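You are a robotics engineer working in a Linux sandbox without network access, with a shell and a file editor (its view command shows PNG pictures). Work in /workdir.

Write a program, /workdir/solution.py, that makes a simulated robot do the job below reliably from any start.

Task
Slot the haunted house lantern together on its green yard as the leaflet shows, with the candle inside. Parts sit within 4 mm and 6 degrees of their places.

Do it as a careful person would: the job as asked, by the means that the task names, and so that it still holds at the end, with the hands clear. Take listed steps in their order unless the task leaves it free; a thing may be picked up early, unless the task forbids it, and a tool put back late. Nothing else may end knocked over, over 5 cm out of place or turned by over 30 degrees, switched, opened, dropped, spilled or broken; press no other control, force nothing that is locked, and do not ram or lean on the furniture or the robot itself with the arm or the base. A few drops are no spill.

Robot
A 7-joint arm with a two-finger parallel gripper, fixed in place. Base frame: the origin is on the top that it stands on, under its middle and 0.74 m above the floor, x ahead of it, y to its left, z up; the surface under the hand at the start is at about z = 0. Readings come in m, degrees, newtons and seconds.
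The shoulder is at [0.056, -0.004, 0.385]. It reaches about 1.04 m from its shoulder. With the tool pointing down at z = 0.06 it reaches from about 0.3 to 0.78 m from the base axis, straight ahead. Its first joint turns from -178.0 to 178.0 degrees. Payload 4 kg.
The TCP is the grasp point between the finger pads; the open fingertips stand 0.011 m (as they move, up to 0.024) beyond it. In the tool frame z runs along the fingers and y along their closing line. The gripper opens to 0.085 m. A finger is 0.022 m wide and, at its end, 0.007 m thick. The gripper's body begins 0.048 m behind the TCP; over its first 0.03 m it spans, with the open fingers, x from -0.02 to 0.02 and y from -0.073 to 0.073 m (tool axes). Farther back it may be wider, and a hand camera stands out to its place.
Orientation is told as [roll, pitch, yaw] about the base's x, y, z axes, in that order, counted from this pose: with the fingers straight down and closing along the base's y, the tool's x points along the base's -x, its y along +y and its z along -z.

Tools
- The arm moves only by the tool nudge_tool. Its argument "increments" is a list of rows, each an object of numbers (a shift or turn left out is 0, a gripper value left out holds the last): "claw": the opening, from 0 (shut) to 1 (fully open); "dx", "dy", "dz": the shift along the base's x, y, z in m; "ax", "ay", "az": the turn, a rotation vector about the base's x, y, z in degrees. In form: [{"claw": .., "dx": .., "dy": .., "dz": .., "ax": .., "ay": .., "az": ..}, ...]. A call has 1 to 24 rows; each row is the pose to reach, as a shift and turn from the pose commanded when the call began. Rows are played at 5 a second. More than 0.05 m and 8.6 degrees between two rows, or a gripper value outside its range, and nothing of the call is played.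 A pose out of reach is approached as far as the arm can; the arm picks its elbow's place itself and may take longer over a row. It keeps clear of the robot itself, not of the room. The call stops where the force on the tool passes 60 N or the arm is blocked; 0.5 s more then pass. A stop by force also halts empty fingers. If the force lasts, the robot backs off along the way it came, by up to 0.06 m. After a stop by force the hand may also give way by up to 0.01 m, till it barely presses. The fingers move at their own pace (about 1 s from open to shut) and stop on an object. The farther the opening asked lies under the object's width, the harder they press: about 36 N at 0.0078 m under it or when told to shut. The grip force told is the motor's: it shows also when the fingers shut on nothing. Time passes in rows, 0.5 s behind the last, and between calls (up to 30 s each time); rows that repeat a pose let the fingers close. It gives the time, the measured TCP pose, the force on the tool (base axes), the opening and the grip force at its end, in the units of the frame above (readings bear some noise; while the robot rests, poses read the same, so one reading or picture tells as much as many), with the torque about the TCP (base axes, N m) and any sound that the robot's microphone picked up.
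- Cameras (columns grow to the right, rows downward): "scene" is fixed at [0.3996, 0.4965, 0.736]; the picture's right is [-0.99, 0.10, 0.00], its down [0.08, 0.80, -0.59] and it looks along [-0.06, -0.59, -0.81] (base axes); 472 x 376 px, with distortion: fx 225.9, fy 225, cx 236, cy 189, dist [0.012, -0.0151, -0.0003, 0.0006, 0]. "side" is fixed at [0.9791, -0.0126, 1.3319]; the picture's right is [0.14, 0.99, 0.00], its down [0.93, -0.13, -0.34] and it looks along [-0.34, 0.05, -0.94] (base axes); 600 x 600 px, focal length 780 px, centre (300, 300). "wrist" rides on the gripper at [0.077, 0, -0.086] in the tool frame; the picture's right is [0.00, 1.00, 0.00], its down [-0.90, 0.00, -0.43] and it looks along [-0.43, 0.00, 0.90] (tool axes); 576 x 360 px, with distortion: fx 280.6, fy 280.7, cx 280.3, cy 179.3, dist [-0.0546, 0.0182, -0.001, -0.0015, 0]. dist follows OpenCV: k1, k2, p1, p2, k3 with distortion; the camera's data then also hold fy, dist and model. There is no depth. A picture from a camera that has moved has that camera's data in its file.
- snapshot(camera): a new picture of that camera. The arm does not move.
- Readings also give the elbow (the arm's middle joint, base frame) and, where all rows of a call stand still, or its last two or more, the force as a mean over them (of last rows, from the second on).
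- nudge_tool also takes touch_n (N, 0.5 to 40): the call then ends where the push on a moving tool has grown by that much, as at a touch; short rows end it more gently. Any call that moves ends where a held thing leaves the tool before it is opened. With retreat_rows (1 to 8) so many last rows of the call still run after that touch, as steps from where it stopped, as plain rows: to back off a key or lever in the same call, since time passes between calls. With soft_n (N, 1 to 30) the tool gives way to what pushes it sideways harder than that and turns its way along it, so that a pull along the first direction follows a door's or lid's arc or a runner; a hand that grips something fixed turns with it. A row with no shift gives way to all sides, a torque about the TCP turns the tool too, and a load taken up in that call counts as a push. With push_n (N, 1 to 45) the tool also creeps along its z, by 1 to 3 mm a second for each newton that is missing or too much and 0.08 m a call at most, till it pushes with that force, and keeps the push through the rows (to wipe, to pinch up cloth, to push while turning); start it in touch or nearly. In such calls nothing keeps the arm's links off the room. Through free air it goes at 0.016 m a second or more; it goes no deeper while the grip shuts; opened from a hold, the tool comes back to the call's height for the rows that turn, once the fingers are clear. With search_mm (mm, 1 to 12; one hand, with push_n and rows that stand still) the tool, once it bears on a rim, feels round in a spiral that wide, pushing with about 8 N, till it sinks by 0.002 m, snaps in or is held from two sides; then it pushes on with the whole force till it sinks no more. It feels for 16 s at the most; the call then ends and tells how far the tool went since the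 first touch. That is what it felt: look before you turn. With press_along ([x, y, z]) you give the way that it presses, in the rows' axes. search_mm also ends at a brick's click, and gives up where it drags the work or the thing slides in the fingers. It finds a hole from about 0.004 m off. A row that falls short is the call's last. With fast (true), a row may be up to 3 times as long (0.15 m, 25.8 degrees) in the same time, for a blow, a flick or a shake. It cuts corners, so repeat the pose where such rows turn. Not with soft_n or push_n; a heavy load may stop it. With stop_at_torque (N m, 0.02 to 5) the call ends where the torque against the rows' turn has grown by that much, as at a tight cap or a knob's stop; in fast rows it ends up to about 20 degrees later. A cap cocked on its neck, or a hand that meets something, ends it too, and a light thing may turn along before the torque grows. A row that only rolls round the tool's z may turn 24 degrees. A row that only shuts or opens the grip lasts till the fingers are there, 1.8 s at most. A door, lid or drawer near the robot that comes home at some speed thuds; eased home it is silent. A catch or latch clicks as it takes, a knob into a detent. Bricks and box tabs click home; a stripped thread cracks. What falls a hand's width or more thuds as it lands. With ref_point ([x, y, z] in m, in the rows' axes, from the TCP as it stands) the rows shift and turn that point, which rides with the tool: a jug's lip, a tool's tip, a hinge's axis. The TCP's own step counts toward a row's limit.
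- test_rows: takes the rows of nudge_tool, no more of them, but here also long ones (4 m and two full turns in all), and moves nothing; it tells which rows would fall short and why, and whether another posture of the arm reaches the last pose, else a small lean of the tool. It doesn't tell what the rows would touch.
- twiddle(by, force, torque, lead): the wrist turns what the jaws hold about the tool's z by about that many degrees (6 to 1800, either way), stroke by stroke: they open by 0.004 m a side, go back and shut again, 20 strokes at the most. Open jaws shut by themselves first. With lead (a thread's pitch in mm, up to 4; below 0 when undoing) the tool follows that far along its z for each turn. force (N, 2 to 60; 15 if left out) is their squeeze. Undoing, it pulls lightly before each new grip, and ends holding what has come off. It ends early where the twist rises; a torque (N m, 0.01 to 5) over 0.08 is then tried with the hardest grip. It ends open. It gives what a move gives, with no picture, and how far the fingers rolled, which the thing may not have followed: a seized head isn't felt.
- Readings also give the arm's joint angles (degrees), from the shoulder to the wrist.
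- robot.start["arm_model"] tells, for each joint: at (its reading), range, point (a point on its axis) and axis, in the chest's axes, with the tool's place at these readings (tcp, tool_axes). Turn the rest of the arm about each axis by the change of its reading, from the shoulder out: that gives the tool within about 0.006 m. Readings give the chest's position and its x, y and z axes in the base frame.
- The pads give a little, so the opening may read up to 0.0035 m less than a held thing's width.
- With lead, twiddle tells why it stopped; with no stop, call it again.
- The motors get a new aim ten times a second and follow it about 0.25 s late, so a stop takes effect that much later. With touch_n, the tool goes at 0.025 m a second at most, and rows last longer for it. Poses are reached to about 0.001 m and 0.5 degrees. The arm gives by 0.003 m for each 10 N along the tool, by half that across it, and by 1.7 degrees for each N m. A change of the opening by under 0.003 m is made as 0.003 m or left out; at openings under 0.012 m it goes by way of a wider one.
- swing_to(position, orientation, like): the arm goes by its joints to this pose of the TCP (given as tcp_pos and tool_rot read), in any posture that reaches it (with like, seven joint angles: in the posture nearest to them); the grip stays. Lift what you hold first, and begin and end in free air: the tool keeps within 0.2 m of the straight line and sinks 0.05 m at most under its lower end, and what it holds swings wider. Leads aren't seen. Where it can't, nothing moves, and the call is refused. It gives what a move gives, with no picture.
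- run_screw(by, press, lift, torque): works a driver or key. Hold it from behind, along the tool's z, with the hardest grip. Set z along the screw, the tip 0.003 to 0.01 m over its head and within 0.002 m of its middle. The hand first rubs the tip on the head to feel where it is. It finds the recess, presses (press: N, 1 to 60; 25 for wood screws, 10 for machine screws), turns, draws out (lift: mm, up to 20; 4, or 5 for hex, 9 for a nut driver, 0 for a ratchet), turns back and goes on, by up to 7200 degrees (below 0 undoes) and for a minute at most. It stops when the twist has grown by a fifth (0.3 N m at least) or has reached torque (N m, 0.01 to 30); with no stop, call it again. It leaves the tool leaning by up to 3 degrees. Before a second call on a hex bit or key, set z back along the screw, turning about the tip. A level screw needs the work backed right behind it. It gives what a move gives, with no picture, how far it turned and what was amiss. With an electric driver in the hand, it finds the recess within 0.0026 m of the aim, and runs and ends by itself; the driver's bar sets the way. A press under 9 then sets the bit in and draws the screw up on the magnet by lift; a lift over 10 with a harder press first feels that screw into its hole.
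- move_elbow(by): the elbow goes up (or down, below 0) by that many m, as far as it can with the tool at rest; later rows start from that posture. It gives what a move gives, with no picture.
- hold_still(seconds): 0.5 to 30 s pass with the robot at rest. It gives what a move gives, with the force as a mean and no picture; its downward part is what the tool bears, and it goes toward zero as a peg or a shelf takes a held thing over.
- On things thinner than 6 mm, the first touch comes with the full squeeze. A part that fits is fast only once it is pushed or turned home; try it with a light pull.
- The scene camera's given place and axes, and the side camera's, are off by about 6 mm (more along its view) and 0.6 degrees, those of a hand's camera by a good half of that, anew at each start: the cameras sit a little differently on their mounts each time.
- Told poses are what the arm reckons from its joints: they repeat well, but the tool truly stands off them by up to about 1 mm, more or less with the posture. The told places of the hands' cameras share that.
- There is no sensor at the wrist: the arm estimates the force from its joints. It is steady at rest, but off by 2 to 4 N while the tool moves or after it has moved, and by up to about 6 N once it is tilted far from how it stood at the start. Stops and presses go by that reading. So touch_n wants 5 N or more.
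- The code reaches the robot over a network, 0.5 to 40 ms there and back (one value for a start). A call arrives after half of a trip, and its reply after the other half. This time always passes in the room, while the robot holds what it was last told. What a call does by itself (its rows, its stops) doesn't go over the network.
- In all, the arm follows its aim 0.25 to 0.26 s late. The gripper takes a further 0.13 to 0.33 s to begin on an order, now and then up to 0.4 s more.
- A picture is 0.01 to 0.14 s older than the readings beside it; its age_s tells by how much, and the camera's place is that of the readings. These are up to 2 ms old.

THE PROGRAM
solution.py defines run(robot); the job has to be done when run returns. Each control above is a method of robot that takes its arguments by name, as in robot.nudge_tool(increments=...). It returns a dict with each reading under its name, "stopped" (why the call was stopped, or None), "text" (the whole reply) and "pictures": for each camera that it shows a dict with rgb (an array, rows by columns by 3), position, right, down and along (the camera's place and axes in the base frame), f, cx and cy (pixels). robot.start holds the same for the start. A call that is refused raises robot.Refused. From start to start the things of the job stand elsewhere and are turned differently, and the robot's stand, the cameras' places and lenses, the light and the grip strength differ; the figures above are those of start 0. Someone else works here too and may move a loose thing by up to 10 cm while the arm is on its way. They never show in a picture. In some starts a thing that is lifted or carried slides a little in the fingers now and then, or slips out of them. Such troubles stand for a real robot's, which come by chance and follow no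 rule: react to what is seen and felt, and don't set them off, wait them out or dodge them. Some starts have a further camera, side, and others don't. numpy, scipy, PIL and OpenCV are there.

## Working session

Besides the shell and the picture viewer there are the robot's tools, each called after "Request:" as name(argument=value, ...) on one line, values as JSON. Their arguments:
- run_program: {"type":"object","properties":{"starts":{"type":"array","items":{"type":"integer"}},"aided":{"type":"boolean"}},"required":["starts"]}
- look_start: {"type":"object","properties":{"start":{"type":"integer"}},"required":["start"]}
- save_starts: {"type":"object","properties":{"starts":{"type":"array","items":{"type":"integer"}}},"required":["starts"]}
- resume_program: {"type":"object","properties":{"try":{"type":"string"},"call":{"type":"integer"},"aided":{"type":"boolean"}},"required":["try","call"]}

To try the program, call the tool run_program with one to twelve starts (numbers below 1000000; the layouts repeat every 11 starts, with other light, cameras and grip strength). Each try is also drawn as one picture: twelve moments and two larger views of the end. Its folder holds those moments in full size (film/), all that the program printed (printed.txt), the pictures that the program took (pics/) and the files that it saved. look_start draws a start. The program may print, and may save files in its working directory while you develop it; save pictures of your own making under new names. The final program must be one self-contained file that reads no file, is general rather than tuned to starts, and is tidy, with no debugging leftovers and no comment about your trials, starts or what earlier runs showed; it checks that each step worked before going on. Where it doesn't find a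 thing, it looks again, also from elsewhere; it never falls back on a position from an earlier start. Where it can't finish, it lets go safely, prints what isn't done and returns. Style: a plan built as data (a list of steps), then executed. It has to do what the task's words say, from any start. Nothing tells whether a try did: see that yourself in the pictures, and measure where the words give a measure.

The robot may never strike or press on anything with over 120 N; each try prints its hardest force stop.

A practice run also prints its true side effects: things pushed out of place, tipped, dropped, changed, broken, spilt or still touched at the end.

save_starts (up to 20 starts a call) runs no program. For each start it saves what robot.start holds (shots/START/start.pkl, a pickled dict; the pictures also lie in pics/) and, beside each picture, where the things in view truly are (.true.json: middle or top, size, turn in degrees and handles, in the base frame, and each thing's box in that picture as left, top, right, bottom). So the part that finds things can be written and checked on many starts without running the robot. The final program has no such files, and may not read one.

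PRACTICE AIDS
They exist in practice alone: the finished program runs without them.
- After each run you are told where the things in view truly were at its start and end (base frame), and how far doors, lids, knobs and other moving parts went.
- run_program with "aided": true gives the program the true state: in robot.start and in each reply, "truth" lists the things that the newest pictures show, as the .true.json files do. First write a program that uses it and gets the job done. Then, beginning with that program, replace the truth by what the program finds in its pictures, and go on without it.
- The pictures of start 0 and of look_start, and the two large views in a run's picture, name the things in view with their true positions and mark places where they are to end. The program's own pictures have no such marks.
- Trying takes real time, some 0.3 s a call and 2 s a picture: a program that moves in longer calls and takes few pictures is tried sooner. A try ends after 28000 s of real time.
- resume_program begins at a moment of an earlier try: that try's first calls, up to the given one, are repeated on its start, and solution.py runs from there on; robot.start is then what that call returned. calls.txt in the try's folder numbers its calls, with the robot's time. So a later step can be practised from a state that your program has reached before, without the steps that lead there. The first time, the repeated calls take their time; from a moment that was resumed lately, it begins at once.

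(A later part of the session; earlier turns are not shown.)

View /workdir/v/all_side.png

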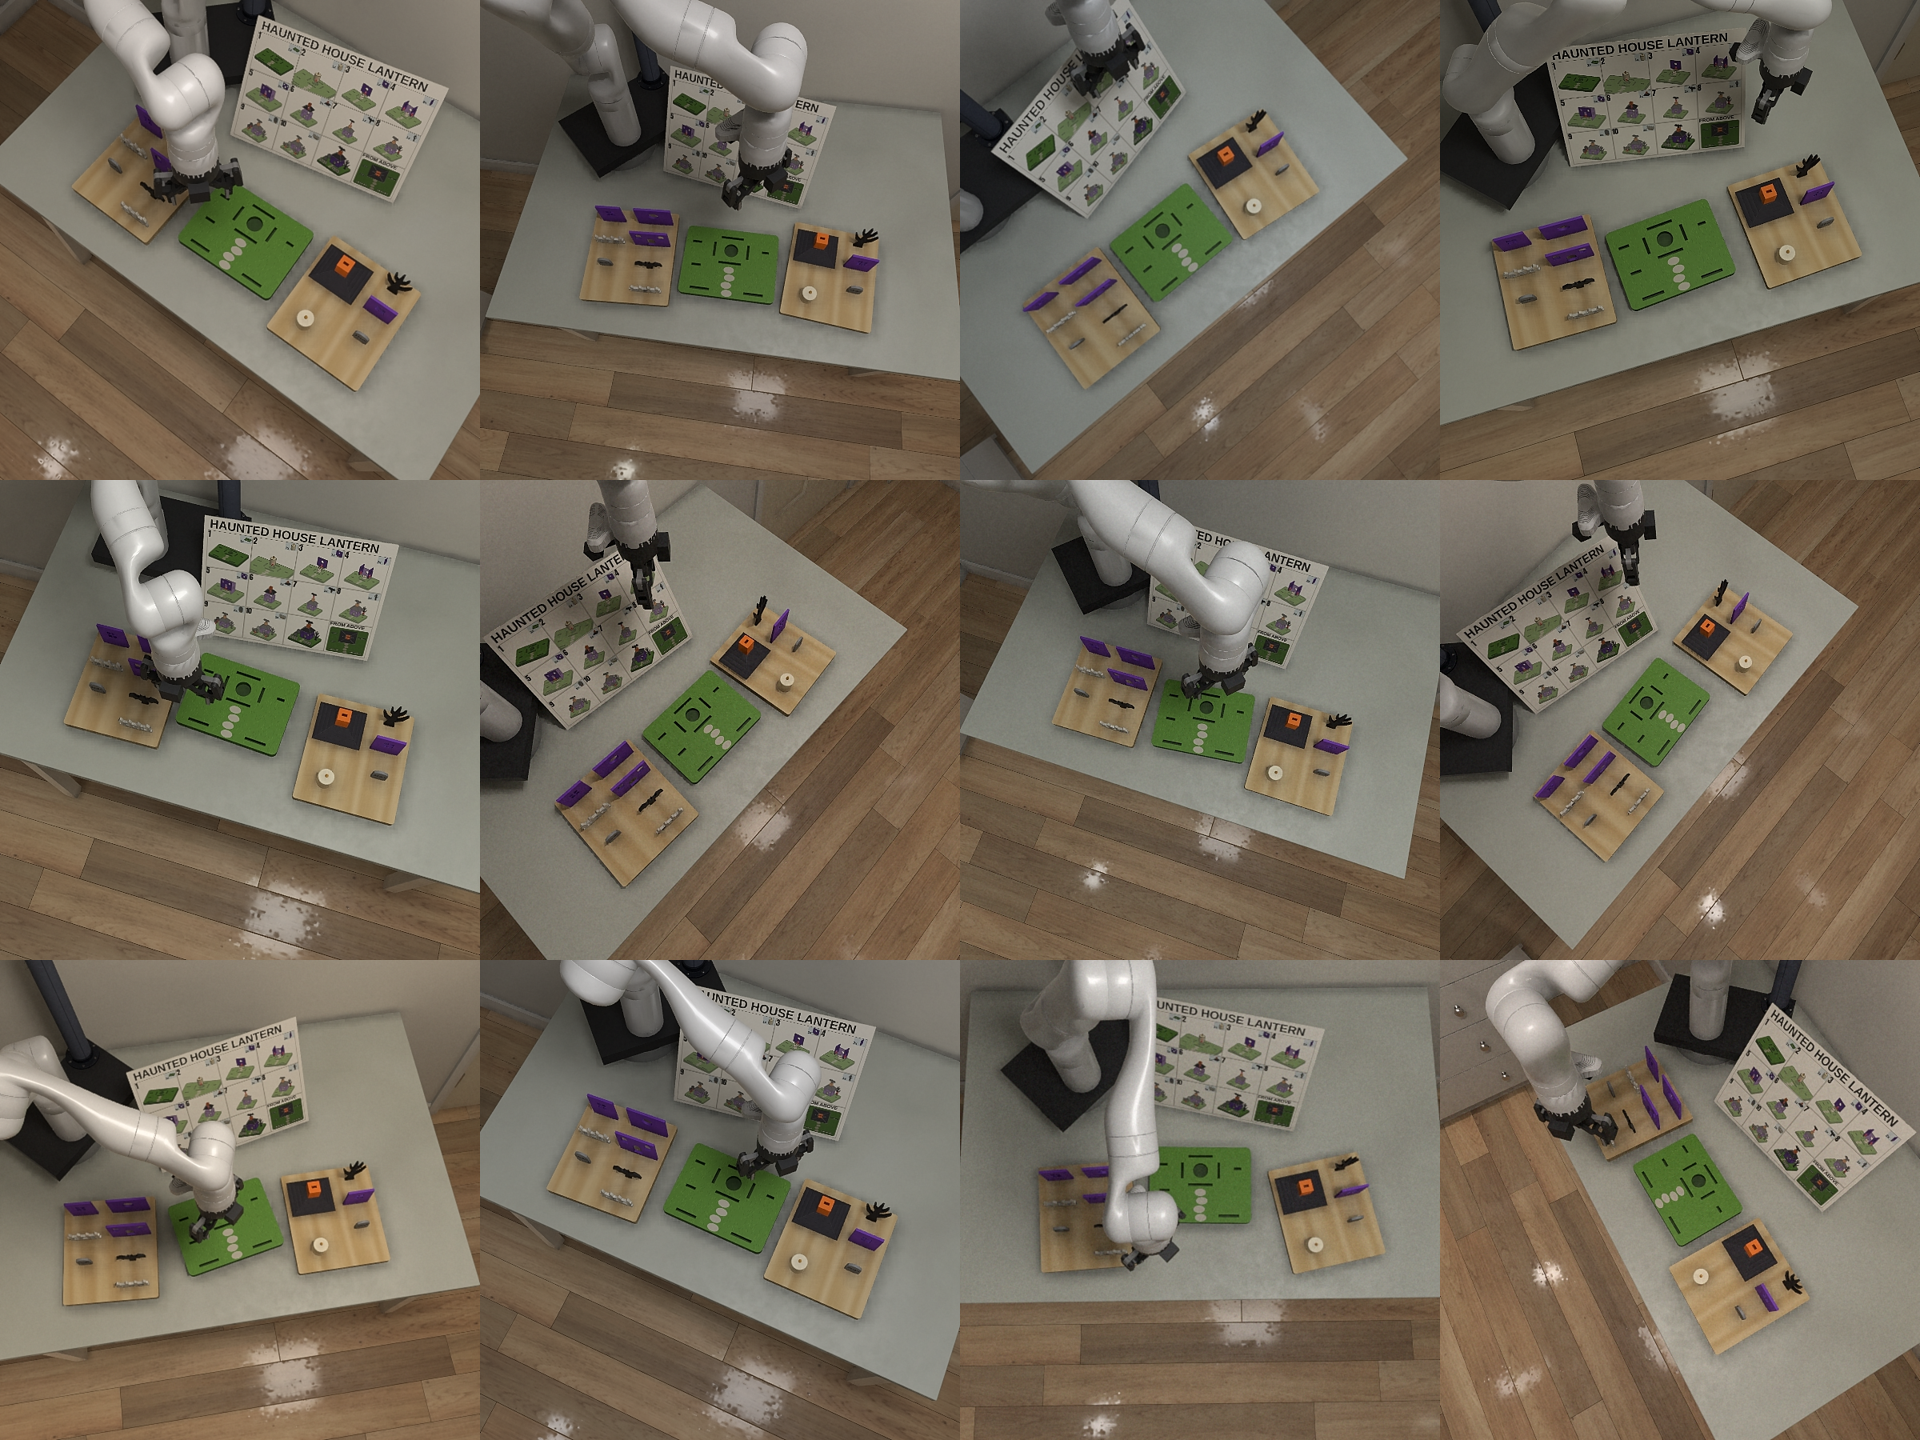

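View /workdir/v/all_scene.png

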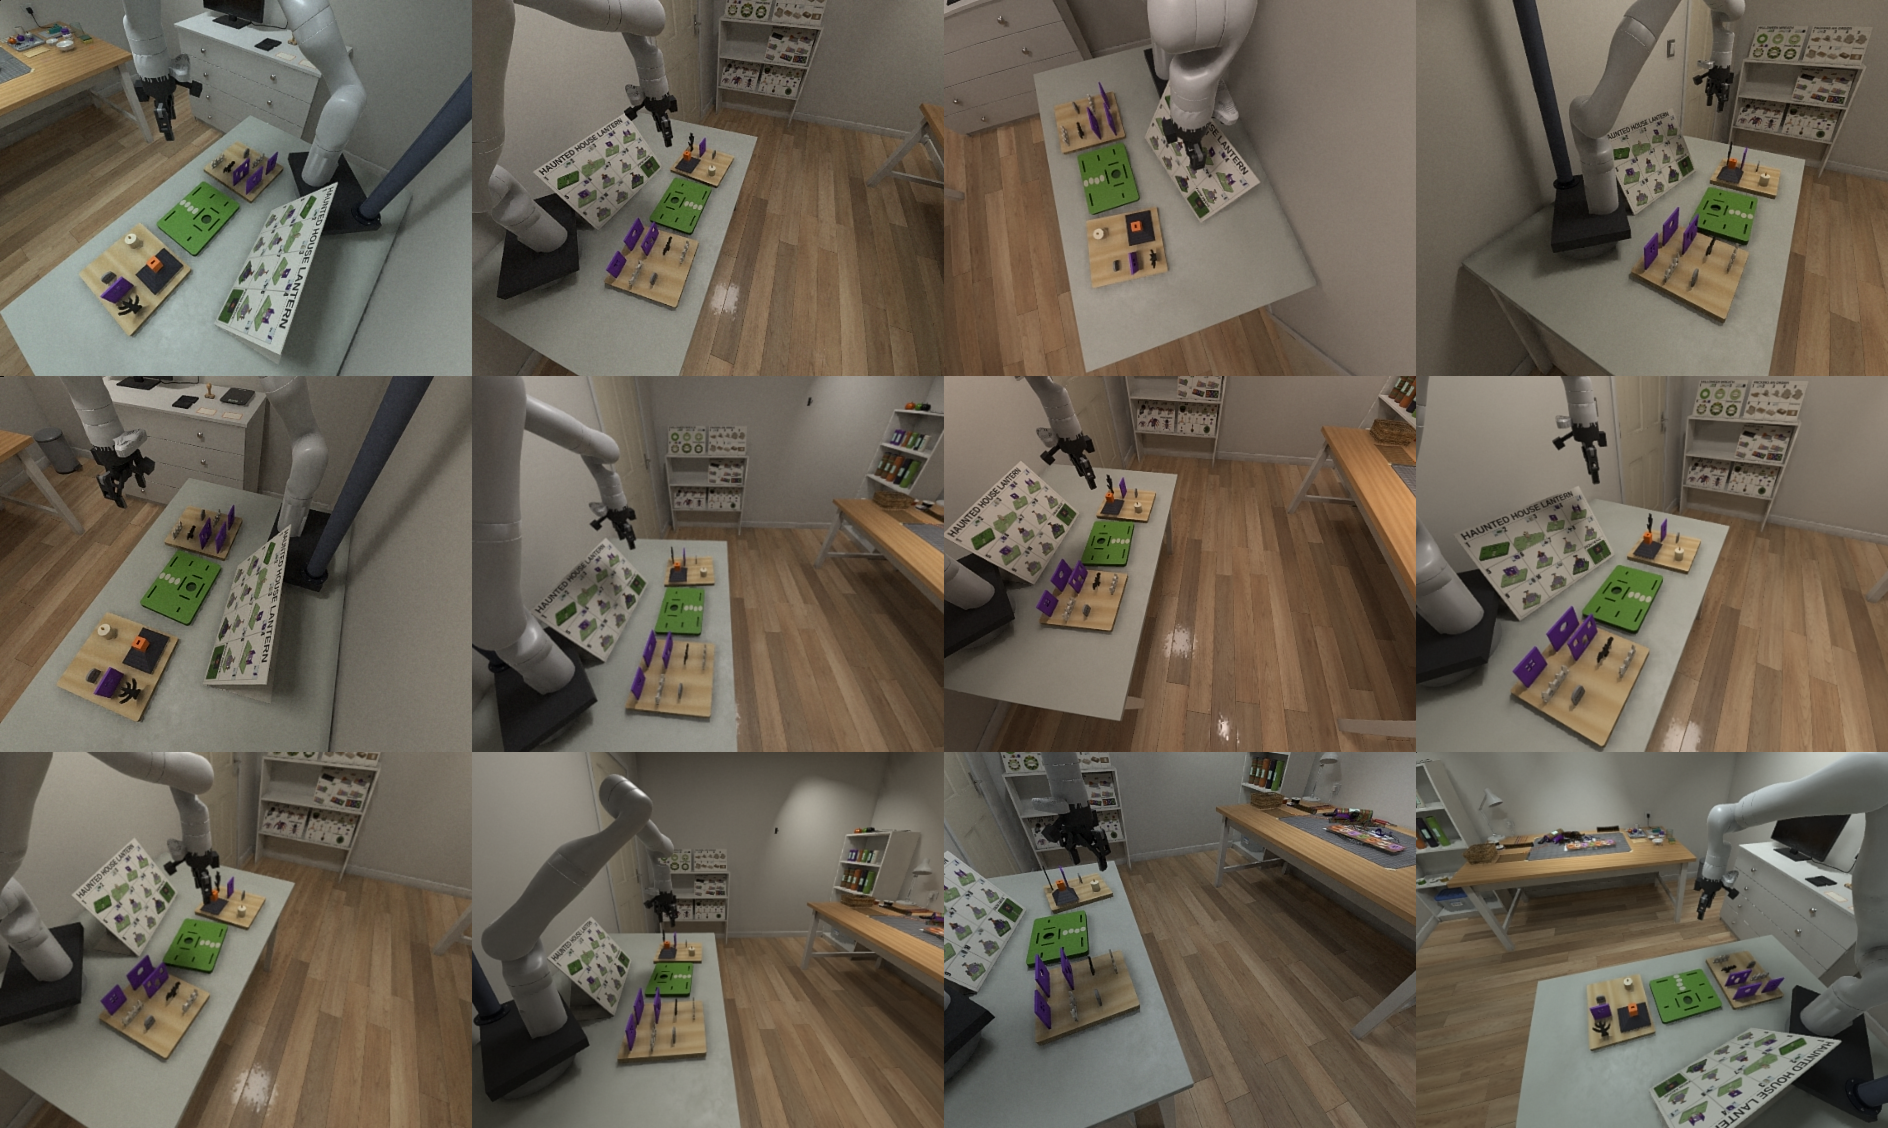

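```bash
cd /workdir; mkdir -p dev; cat > dev/base.py <<'EOF'
import numpy as np, pickle, time
from scipy.spatial.transform import Rotation as Rot
R0=np.diag([-1.,1,-1])
def rpy2R(r): return Rot.from_euler('xyz',r,degrees=True).as_matrix()@R0
def R2rpy(R): return Rot.from_matrix(R@R0).as_euler('xyz',degrees=True)
def Rz(a): return Rot.from_euler('z',a,degrees=True).as_matrix()
def Ry(a): return Rot.from_euler('y',a,degrees=True).as_matrix()
def Rx(a): return Rot.from_euler('x',a,degrees=True).as_matrix()
class Arm:
    def __init__(s,robot):
        s.r=robot; s.last=robot.start; s.n=0; s.log=[]
    @property
    def p(s): return np.array(s.last['tcp_pos'])
    @property
    def R(s): return rpy2R(s.last['tool_rot'])
    def rows(s,p,R,claw=None,step=0.045,ang=8):
        d=np.array(p)-s.p; w=Rot.from_matrix(R@s.R.T).as_rotvec(degrees=True)
        n=int(max(1,np.ceil(np.linalg.norm(d)/step),np.ceil(np.linalg.norm(w)/ang)))
        rows=[]
        for i in range(1,n+1):
            f=i/n
            r=dict(dx=d[0]*f,dy=d[1]*f,dz=d[2]*f,ax=w[0]*f,ay=w[1]*f,az=w[2]*f)
            if claw is not None: r['claw']=claw
            rows.append({k:float(v) for k,v in r.items()})
        return rows
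    def go(s,p,R,claw=None,step=0.045,ang=8,**kw):
        for _ in range(4):
            rows=s.rows(p,R,claw,step,ang)
            t=time.time()
            s.last=s.r.nudge_tool(increments=rows[:24],**kw)
            if len(rows)<=24 or s.last['stopped']: break
        e=s.p-p
        print('go',np.round(p,4),np.round(R2rpy(R),1),'err',np.round(e*1000,1),np.round(Rot.from_matrix(s.R@R.T).as_rotvec(degrees=True),2),s.last['stopped'],'F',s.last['contact_force'],'q',s.last['joint angles'],'t',s.last['clock'],round(time.time()-t,1),list(s.last.get('pictures',{})))
        return s.last
    def snap(s,name,cam='wrist'):
        t=time.time()
        r=s.r.snapshot(camera=cam)
        d={k:v for k,v in r.items() if k!='pictures'}
        d['pic']={k:r['pictures'][cam][k] for k in r['pictures'][cam]}
        d['arm']={k:v for k,v in s.last.items() if k not in('pictures','truth')}
        pickle.dump(d,open(f'snap_{s.n:03d}_{name}.pkl','wb')); s.n+=1
        print('snap',name,round(time.time()-t,1))
        return r
CAM=np.array([0.077,0,-0.086]); ALONG=np.array([-0.4313,0,0.9022])
def view(target,yaw,tilt,dist):
    """camera looks at target, heading yaw, tilt from vertical"""
    R=Rz(yaw)@Ry(25.5-tilt)@R0
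    c=np.array(target)-R@ALONG*dist
    return c-R@CAM,R
EOF
cat dev/base.py > solution.py; cat >> solution.py <<'EOF'
def run(robot):
    a=Arm(robot)
    T={}
    for t in robot.start['truth']: T.setdefault(t['name'],[]).append(t)
    print(robot.start['truth'])
    Y=np.array(T['lantern yard'][0]['centre']); yy=T['lantern yard'][0]['yaw']
    r=a.go(a.p+[0,0,0.03],a.R)
    print(r['text']); print(list(r))
    print(robot.test_rows(increments=[dict(dx=0.5,dz=-0.2)]))
    print(robot.test_rows(increments=[dict(dx=0.05)]))
    r=a.snap('first'); print(r['text']); print(list(r))
    for yaw,tilt,d in ((yy-90,0,0.3),(yy-90,10,0.24),(yy,10,0.24),(yy,0,0.3),(yy+90,10,0.24)):
        a.go(*view(Y,yaw,tilt,d)); a.snap('yard')
    L=T['lantern leaflet'][0]; Lc=np.array(L['centre']); Ra=Rz(L['yaw'])
    for dx in (-0.11,0.11):
        for dz,dy in ((0.06,0.03),(-0.04,-0.03)):
            p,R=view(Lc+Ra@[dx,dy,dz],L['yaw']+90,25,0.27)
            a.go(p,R); a.snap('leaf')
    a.go(a.p+[0.05,-0.05,0.1],a.R)
EOF
```

```text
(no output)
```

Request:
run_program(starts=[1], aided=true)

```text
start 1: the program ran to its end; ended at 16 s after 23 calls; force stops 0; side effects: none; picture: runs/002_start1/film.png
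truly, at the start (base frame, m): lantern yard middle [0.523, 0.014, 0.011], turned 45.0 degrees; round-window wall middle [0.309, -0.076, 0.055], turned 48.0 degrees; narrow wall middle [0.232, -0.162, 0.055], turned 48.0 degrees; narrow wall middle [0.738, 0.268, 0.055], turned 39.0 degrees; door wall middle [0.356, -0.119, 0.055], turned 48.0 degrees; rooftop bat middle [0.404, -0.161, 0.035], turned 48.0 degrees; bare tree middle [0.696, 0.319, 0.069], turned 39.0 degrees; gravestone middle [0.779, 0.218, 0.036], turned 39.0 degrees; gravestone middle [0.327, -0.247, 0.036], turned 48.0 degrees; picket fence middle [0.28, -0.204, 0.034], turned 48.0 degrees; picket fence middle [0.452, -0.204, 0.034], turned 48.0 degrees; battery candle middle [0.716, 0.114, 0.05], turned 39.0 degrees; tower roof middle [0.634, 0.222, 0.06], turned 39.0 degrees; lantern leaflet middle [0.289, 0.238, 0.133], turned 35.0 degrees; lantern fittings board middle [0.711, 0.207, 0.01], turned 39.0 degrees; lantern parts board middle [0.344, -0.181, 0.01], turned 48.0 degrees
truly, at the end (base frame, m): lantern yard middle [0.523, 0.014, 0.011], turned 45.0 degrees; round-window wall middle [0.309, -0.076, 0.055], turned 48.0 degrees; narrow wall middle [0.232, -0.162, 0.055], turned 48.0 degrees; narrow wall middle [0.738, 0.268, 0.055], turned 39.0 degrees; door wall middle [0.356, -0.119, 0.055], turned 48.0 degrees; rooftop bat middle [0.404, -0.161, 0.035], turned 48.0 degrees; bare tree middle [0.696, 0.319, 0.069], turned 39.0 degrees; gravestone middle [0.779, 0.218, 0.036], turned 39.0 degrees; gravestone middle [0.327, -0.247, 0.036], turned 48.0 degrees; picket fence middle [0.28, -0.204, 0.034], turned 48.0 degrees; picket fence middle [0.452, -0.204, 0.034], turned 48.0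 degrees; battery candle middle [0.716, 0.114, 0.05], turned 39.0 degrees; tower roof middle [0.634, 0.222, 0.06], turned 39.0 degrees; lantern leaflet middle [0.289, 0.238, 0.133], turned 35.0 degrees
, 0.114, 0.05], 'size': [0.036, 0.036, 0.06], 'yaw': 39.0, 'tilt': 0, 'foot_top_z': [0.02, 0.08]}, {'name': 'tower roof', 'centre': [0.634, 0.222, 0.06], 'size': [0.112, 0.094, 0.08], 'yaw': 39.0, 'tilt': 0, 'foot_top_z': [0.02, 0.1]}, {'name': 'lantern leaflet', 'centre': [0.289, 0.238, 0.133], 'size': [0.42, 0.193, 0.265], 'yaw': 35.0, 'tilt': 0, 'foot_top_z': [0.0, 0.265]}, {'name': 'lantern fittings board', 'centre': [0.711, 0.207, 0.01], 'size': [0.229, 0.259, 0.02], 'yaw': 39.0, 'tilt': 0, 'foot_top_z': [0.0, 0.02]}], 'pictures': {}}
snap first 1.4
taken
['stopped', 'text', 'taken', 'truth', 'pictures']
go [ 0.5458 -0.0088  0.2002] [ -0.   25.5 -45. ] err [-0.1 -0.4 -0. ] [0.21 0.21 0.  ] None F [-2.6, -1.1, -2.5] q [-31.4, 60.0, -46.7, 70.9, 20.4, 80.1, 124.5] t 3.2 1.4 []
snap yard 1.3
go [0.5296 0.0074 0.1439] [  0.   15.5 -45. ] err [-0.6  0.8  0.4] [-0.15 -0.42  0.05] None F [0.7, -2.5, -0.7] q [-29.0, 56.1, -42.9, 87.6, 27.3, 59.8, 116.4] t 4.3 1.0 []
snap yard 1.3
go [0.5296 0.0206 0.1439] [ 0.  15.5 45. ] err [ 0.5  0.3 -0.5] [-0.07 -0.07 -0.17] None F [-1.4, -1.3, -1.3] q [-20.7, 63.9, -58.2, 85.8, 56.9, 79.4, 175.2] t 7.2 2.1 []
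snap yard 1.4
go [0.5458 0.0368 0.2002] [ 0.  25.5 45. ] err [ 0.   0.4 -0.2] [ 0.13 -0.01  0.26] None F [-1.3, -1.0, 2.0] q [-14.4, 71.0, -71.2, 69.4, 63.2, 105.5, 175.4] t 8.3 1.0 []
snap yard 1.2
go [0.5164 0.0206 0.1439] [  0.   15.5 135. ] err [26.2 14.  50.6] [ -9.82  -0.15 -81.13] None F [-2.2, -1.6, 1.6] q [-16.5, 81.6, -90.9, 74.1, 79.7, 117.5, 175.3] t 9.3 0.9 []
snap yard 1.3
go [0.2035 0.1683 0.3509] [  0.    0.5 125. ] err [-0.5 -0.2 -0.1] [-0.12 -0.7   0.21] None F [-1.5, -2.4, -1.5] q [-6.0, 58.5, -128.5, 123.9, 42.8, 99.6, 172.4] t 11.9 1.7 []
snap leaf 1.2
go [0.2379 0.1191 0.2509] [  0.    0.5 125. ] err [-0.1  0.5 -0.3] [-0.02  0.72 -0.2 ] None F [-1.4, -1.0, -0.9] q [-13.5, 73.6, -122.9, 137.1, 54.0, 98.5, 173.5] t 13.2 1.1 []
snap leaf 1.4
go [0.3837 0.2945 0.3509] [  0.    0.5 125. ] err [ -86.4 -102.5  -58.3] [-0.09  0.3  -0.1 ] None F [0.5, -1.4, -0.5] q [-0.3, 81.3, -128.1, 119.3, 60.7, 117.6, 175.5] t 14.3 1.2 []
snap leaf 1.2
go [0.4182 0.2453 0.2509] [  0.    0.5 125. ] err [-119.6  -51.8   40.5] [-0.  -0.  -0.1] None F [-1.4, -1.8, -0.2] q [-0.2, 81.4, -127.8, 119.4, 61.2, 117.6, 175.6] t 15.0 0.8 []
snap leaf 1.2
go [0.3486 0.1435 0.3914] [  0.    0.5 124.9] err [-49.4  48.5 -96.9] [-0.   0.  -0.5] None F [-1.4, -1.6, 0.6] q [-0.5, 81.0, -128.1, 119.1, 60.8, 117.6, 175.4] t 15.7 0.7 []
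```

```bash
cd /workdir; ls -R runs/002_start1 | head -70; cat runs/002_start1/printed.txt | cut -c1-700 | head -40; cat runs/002_start1/calls.txt | cut -c1-300
```

```text
runs/002_start1:
calls.txt
film
film.png
pics
printed.txt
snap_000_first.pkl
snap_001_yard.pkl
snap_002_yard.pkl
snap_003_yard.pkl
snap_004_yard.pkl
snap_005_yard.pkl
snap_006_leaf.pkl
snap_007_leaf.pkl
snap_008_leaf.pkl
snap_009_leaf.pkl
solution.py

runs/002_start1/film:
00_0s.png
01_0s.png
02_7s.png
03_7s.png
04_7s.png
05_7s.png
06_13s.png
07_13s.png
08_13s.png
09_13s.png
10_16s.png
11_16s.png

runs/002_start1/pics:
000_scene.json
000_scene.png
000_side.json
000_side.png
000_wrist.json
000_wrist.png
004_wrist.json
004_wrist.png
006_wrist.json
006_wrist.png
008_wrist.json
008_wrist.png
011_wrist.json
011_wrist.png
013_wrist.json
013_wrist.png
015_wrist.json
015_wrist.png
017_wrist.json
017_wrist.png
020_wrist.json
020_wrist.png
022_wrist.json
022_wrist.png
024_wrist.json
024_wrist.png
[{'name': 'lantern yard', 'centre': [0.523, 0.014, 0.011], 'size': [0.25, 0.19, 0.022], 'yaw': 45.0, 'tilt': 0, 'foot_top_z': [0.0, 0.022]}, {'name': 'round-window wall', 'centre': [0.309, -0.076, 0.055], 'size': [0.096, 0.006, 0.1], 'yaw': 48.0, 'tilt': 0, 'foot_top_z': [0.005, 0.105]}, {'name': 'narrow wall', 'centre': [0.232, -0.162, 0.055], 'size': [0.064, 0.006, 0.1], 'yaw': 48.0, 'tilt': 0, 'foot_top_z': [0.005, 0.105]}, {'name': 'narrow wall', 'centre': [0.738, 0.268, 0.055], 'size': [0.064, 0.006, 0.1], 'yaw': 39.0, 'tilt': 0, 'foot_top_z': [0.005, 0.105]}, {'name': 'door wall', 'centre': [0.356, -0.119, 0.055], 'size': [0.096, 0.006, 0.1], 'yaw': 48.0, 'tilt': 0, 'foot_top_z': [0.00
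go [0.5136 0.076  0.3615] [ 0.  -0.1  0. ] err [-0.1 -0.2  0.2] [ 0.  -0.   0.1] None F [-0.1, -1.7, -1.9] q [-26.8, 35.6, -62.3, 84.9, 31.8, 78.5, 142.7] t 1.2 0.9 []
clock: 1.2
tcp_pos: [0.5135, 0.0758, 0.3617]
tool_rot: [0.0, -0.1, 0.1]
contact_force: [-0.1, -1.7, -1.9]
wrist_torque: [0.16, -0.02, 0.01]
gripper_width: 0.0853
gripper_force: 0.1
joint angles: [-26.8, 35.6, -62.3, 84.9, 31.8, 78.5, 142.7]
elbow: [0.2709, -0.1158, 0.73]
joints allow a turn about the tool's z of: [360.0, -60.0]
chest position: [-0.0001, 0.0, 0.385]
chest axes: [[1.0, 0.0, 0.0], [0.0, 1.0, 0.0], [0.0, 0.0, 1.0]]
['stopped', 'text', 'clock', 'tcp_pos', 'tool_rot', 'contact_force', 'wrist_torque', 'gripper_width', 'gripper_force', 'joint angles', 'elbow', "joints allow a turn about the tool's z of", 'chest position', 'chest axes', 'truth', 'pictures']
{'stopped': None, 'text': 'would fall short: row 1 (row 1: joint 4 at its end (1 is at the shoulder); short by 0.264 m and 0.0 degrees; no clear posture reaches the last pose from here)', 'would fall short': 'row 1 (row 1: joint 4 at its end (1 is at the shoulder); short by 0.264 m and 0.0 degrees; no clear posture reaches the last pose from here)', 'truth': [{'name': 'lantern yard', 'centre': [0.523, 0.014, 0.011], 'size': [0.25, 0.19, 0.022], 'yaw': 45.0, 'tilt': 0, 'foot_top_z': [0.0, 0.022]}, {'name': 'round-window wall', 'centre': [0.309, -0.076, 0.055], 'size': [0.096, 0.006, 0.1], 'yaw': 48.0, 'tilt': 0, 'foot_top_z': [0.005, 0.105]}, {'name': 'narrow wall', 'centre': [0.232, -0.162, 
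{'stopped': None, 'text': 'every row is in reach', 'every row is in reach': '', 'truth': [{'name': 'lantern yard', 'centre': [0.523, 0.014, 0.011], 'size': [0.25, 0.19, 0.022], 'yaw': 45.0, 'tilt': 0, 'foot_top_z': [0.0, 0.022]}, {'name': 'round-window wall', 'centre': [0.309, -0.076, 0.055], 'size': [0.096, 0.006, 0.1], 'yaw': 48.0, 'tilt': 0, 'foot_top_z': [0.005, 0.105]}, {'name': 'narrow wall', 'centre': [0.232, -0.162, 0.055], 'size': [0.064, 0.006, 0.1], 'yaw': 48.0, 'tilt': 0, 'foot_top_z': [0.005, 0.105]}, {'name': 'narrow wall', 'centre': [0.738, 0.268, 0.055], 'size': [0.064, 0.006, 0.1], 'yaw': 39.0, 'tilt': 0, 'foot_top_z': [0.005, 0.105]}, {'name': 'door wall', 'centre': [0.356,
snap first 1.4
taken
['stopped', 'text', 'taken', 'truth', 'pictures']
go [ 0.5458 -0.0088  0.2002] [ -0.   25.5 -45. ] err [-0.1 -0.4 -0. ] [0.21 0.21 0.  ] None F [-2.6, -1.1, -2.5] q [-31.4, 60.0, -46.7, 70.9, 20.4, 80.1, 124.5] t 3.2 1.4 []
snap yard 1.3
go [0.5296 0.0074 0.1439] [  0.   15.5 -45. ] err [-0.6  0.8  0.4] [-0.15 -0.42  0.05] None F [0.7, -2.5, -0.7] q [-29.0, 56.1, -42.9, 87.6, 27.3, 59.8, 116.4] t 4.3 1.0 []
snap yard 1.3
go [0.5296 0.0206 0.1439] [ 0.  15.5 45. ] err [ 0.5  0.3 -0.5] [-0.07 -0.07 -0.17] None F [-1.4, -1.3, -1.3] q [-20.7, 63.9, -58.2, 85.8, 56.9, 79.4, 175.2] t 7.2 2.1 []
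snap yard 1.4
go [0.5458 0.0368 0.2002] [ 0.  25.5 45. ] err [ 0.   0.4 -0.2] [ 0.13 -0.01  0.26] None F [-1.3, -1.0, 2.0] q [-14.4, 71.0, -71.2, 69.4, 63.2, 105.5, 175.4] t 8.3 1.0 []
snap yard 1.2
go [0.5164 0.0206 0.1439] [  0.   15.5 135. ] err [26.2 14.  50.6] [ -9.82  -0.15 -81.13] None F [-2.2, -1.6, 1.6] q [-16.5, 81.6, -90.9, 74.1, 79.7, 117.5, 175.3] t 9.3 0.9 []
snap yard 1.3
go [0.2035 0.1683 0.3509] [  0.    0.5 125. ] err [-0.5 -0.2 -0.1] [-0.12 -0.7   0.21] None F [-1.5, -2.4, -1.5] q [-6.0, 58.5, -128.5, 123.9, 42.8, 99.6, 172.4] t 11.9 1.7 []
snap leaf 1.2
go [0.2379 0.1191 0.2509] [  0.    0.5 125. ] err [-0.1  0.5 -0.3] [-0.02  0.72 -0.2 ] None F [-1.4, -1.0, -0.9] q [-13.5, 73.6, -122.9, 137.1, 54.0, 98.5, 173.5] t 13.2 1.1 []
snap leaf 1.4
go [0.3837 0.2945 0.3509] [  0.    0.5 125. ] err [ -86.4 -102.5  -58.3] [-0.09  0.3  -0.1 ] None F [0.5, -1.4, -0.5] q [-0.3, 81.3, -128.1, 119.3, 60.7, 117.6, 175.5] t 14.3 1.2 []
snap leaf 1.2
go [0.4182 0.2453 0.2509] [  0.    0.5 125. ] err [-119.6  -51.8   40.5] [-0.  -0.  -0.1] None F [-1.4, -1.8, -0.2] q [-0.2, 81.4, -127.8, 119.4, 61.2, 117.6, 175.6] t 15.0 0.8 []
snap leaf 1.2
go [0.3486 0.1435 0.3914] [  0.    0.5 124.9] err [-49.4  48.5 -96.9] [-0.   0.  -0.5] None F [-1.4, -1.6, 0.6] q [-0.5, 81.0, -128.1, 119.1, 60.8, 117.6, 175.4] t 15.7 0.7 []
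1 1.2 s nudge_tool
2 1.3 s test_rows
3 1.3 s test_rows
4 1.3 s snapshot
5 3.2 s nudge_tool
6 3.2 s snapshot
7 4.3 s nudge_tool
8 4.3 s snapshot
9 7.2 s nudge_tool
10 7.2 s snapshot
11 8.3 s nudge_tool
12 8.3 s snapshot
13 9.3 s nudge_tool
14 9.3 s snapshot
15 11.9 s nudge_tool
16 11.9 s snapshot
17 13.2 s nudge_tool
18 13.2 s snapshot
19 14.3 s nudge_tool
20 14.3 s snapshot
21 15.0 s nudge_tool
22 15.0 s snapshot
23 15.7 s nudge_tool
```

View /workdir/runs/002_start1/film.png

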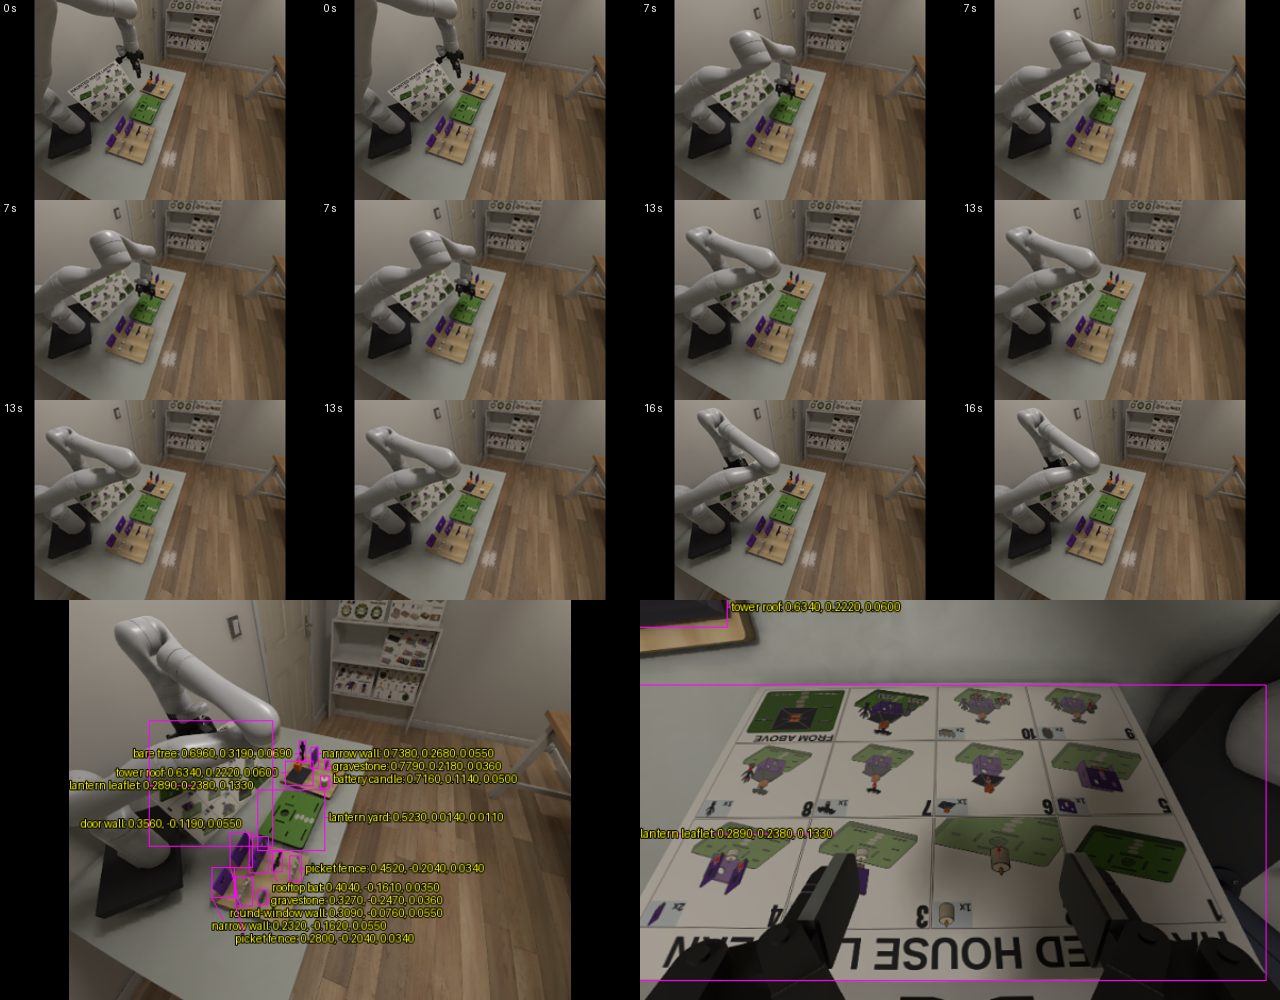

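```bash
cd /workdir; python3 -c "
from PIL import Image
for n in (17,20,22):
    Image.open(f'runs/002_start1/pics/{n:03d}_wrist.png').rotate(180).resize((1728,1080),Image.LANCZOS).save(f'v/a{n}.png')
Image.open(f'runs/002_start1/pics/008_wrist.png').resize((1728,1080),Image.LANCZOS).save(f'v/a8.png')
"
```

```text
(no output)
```

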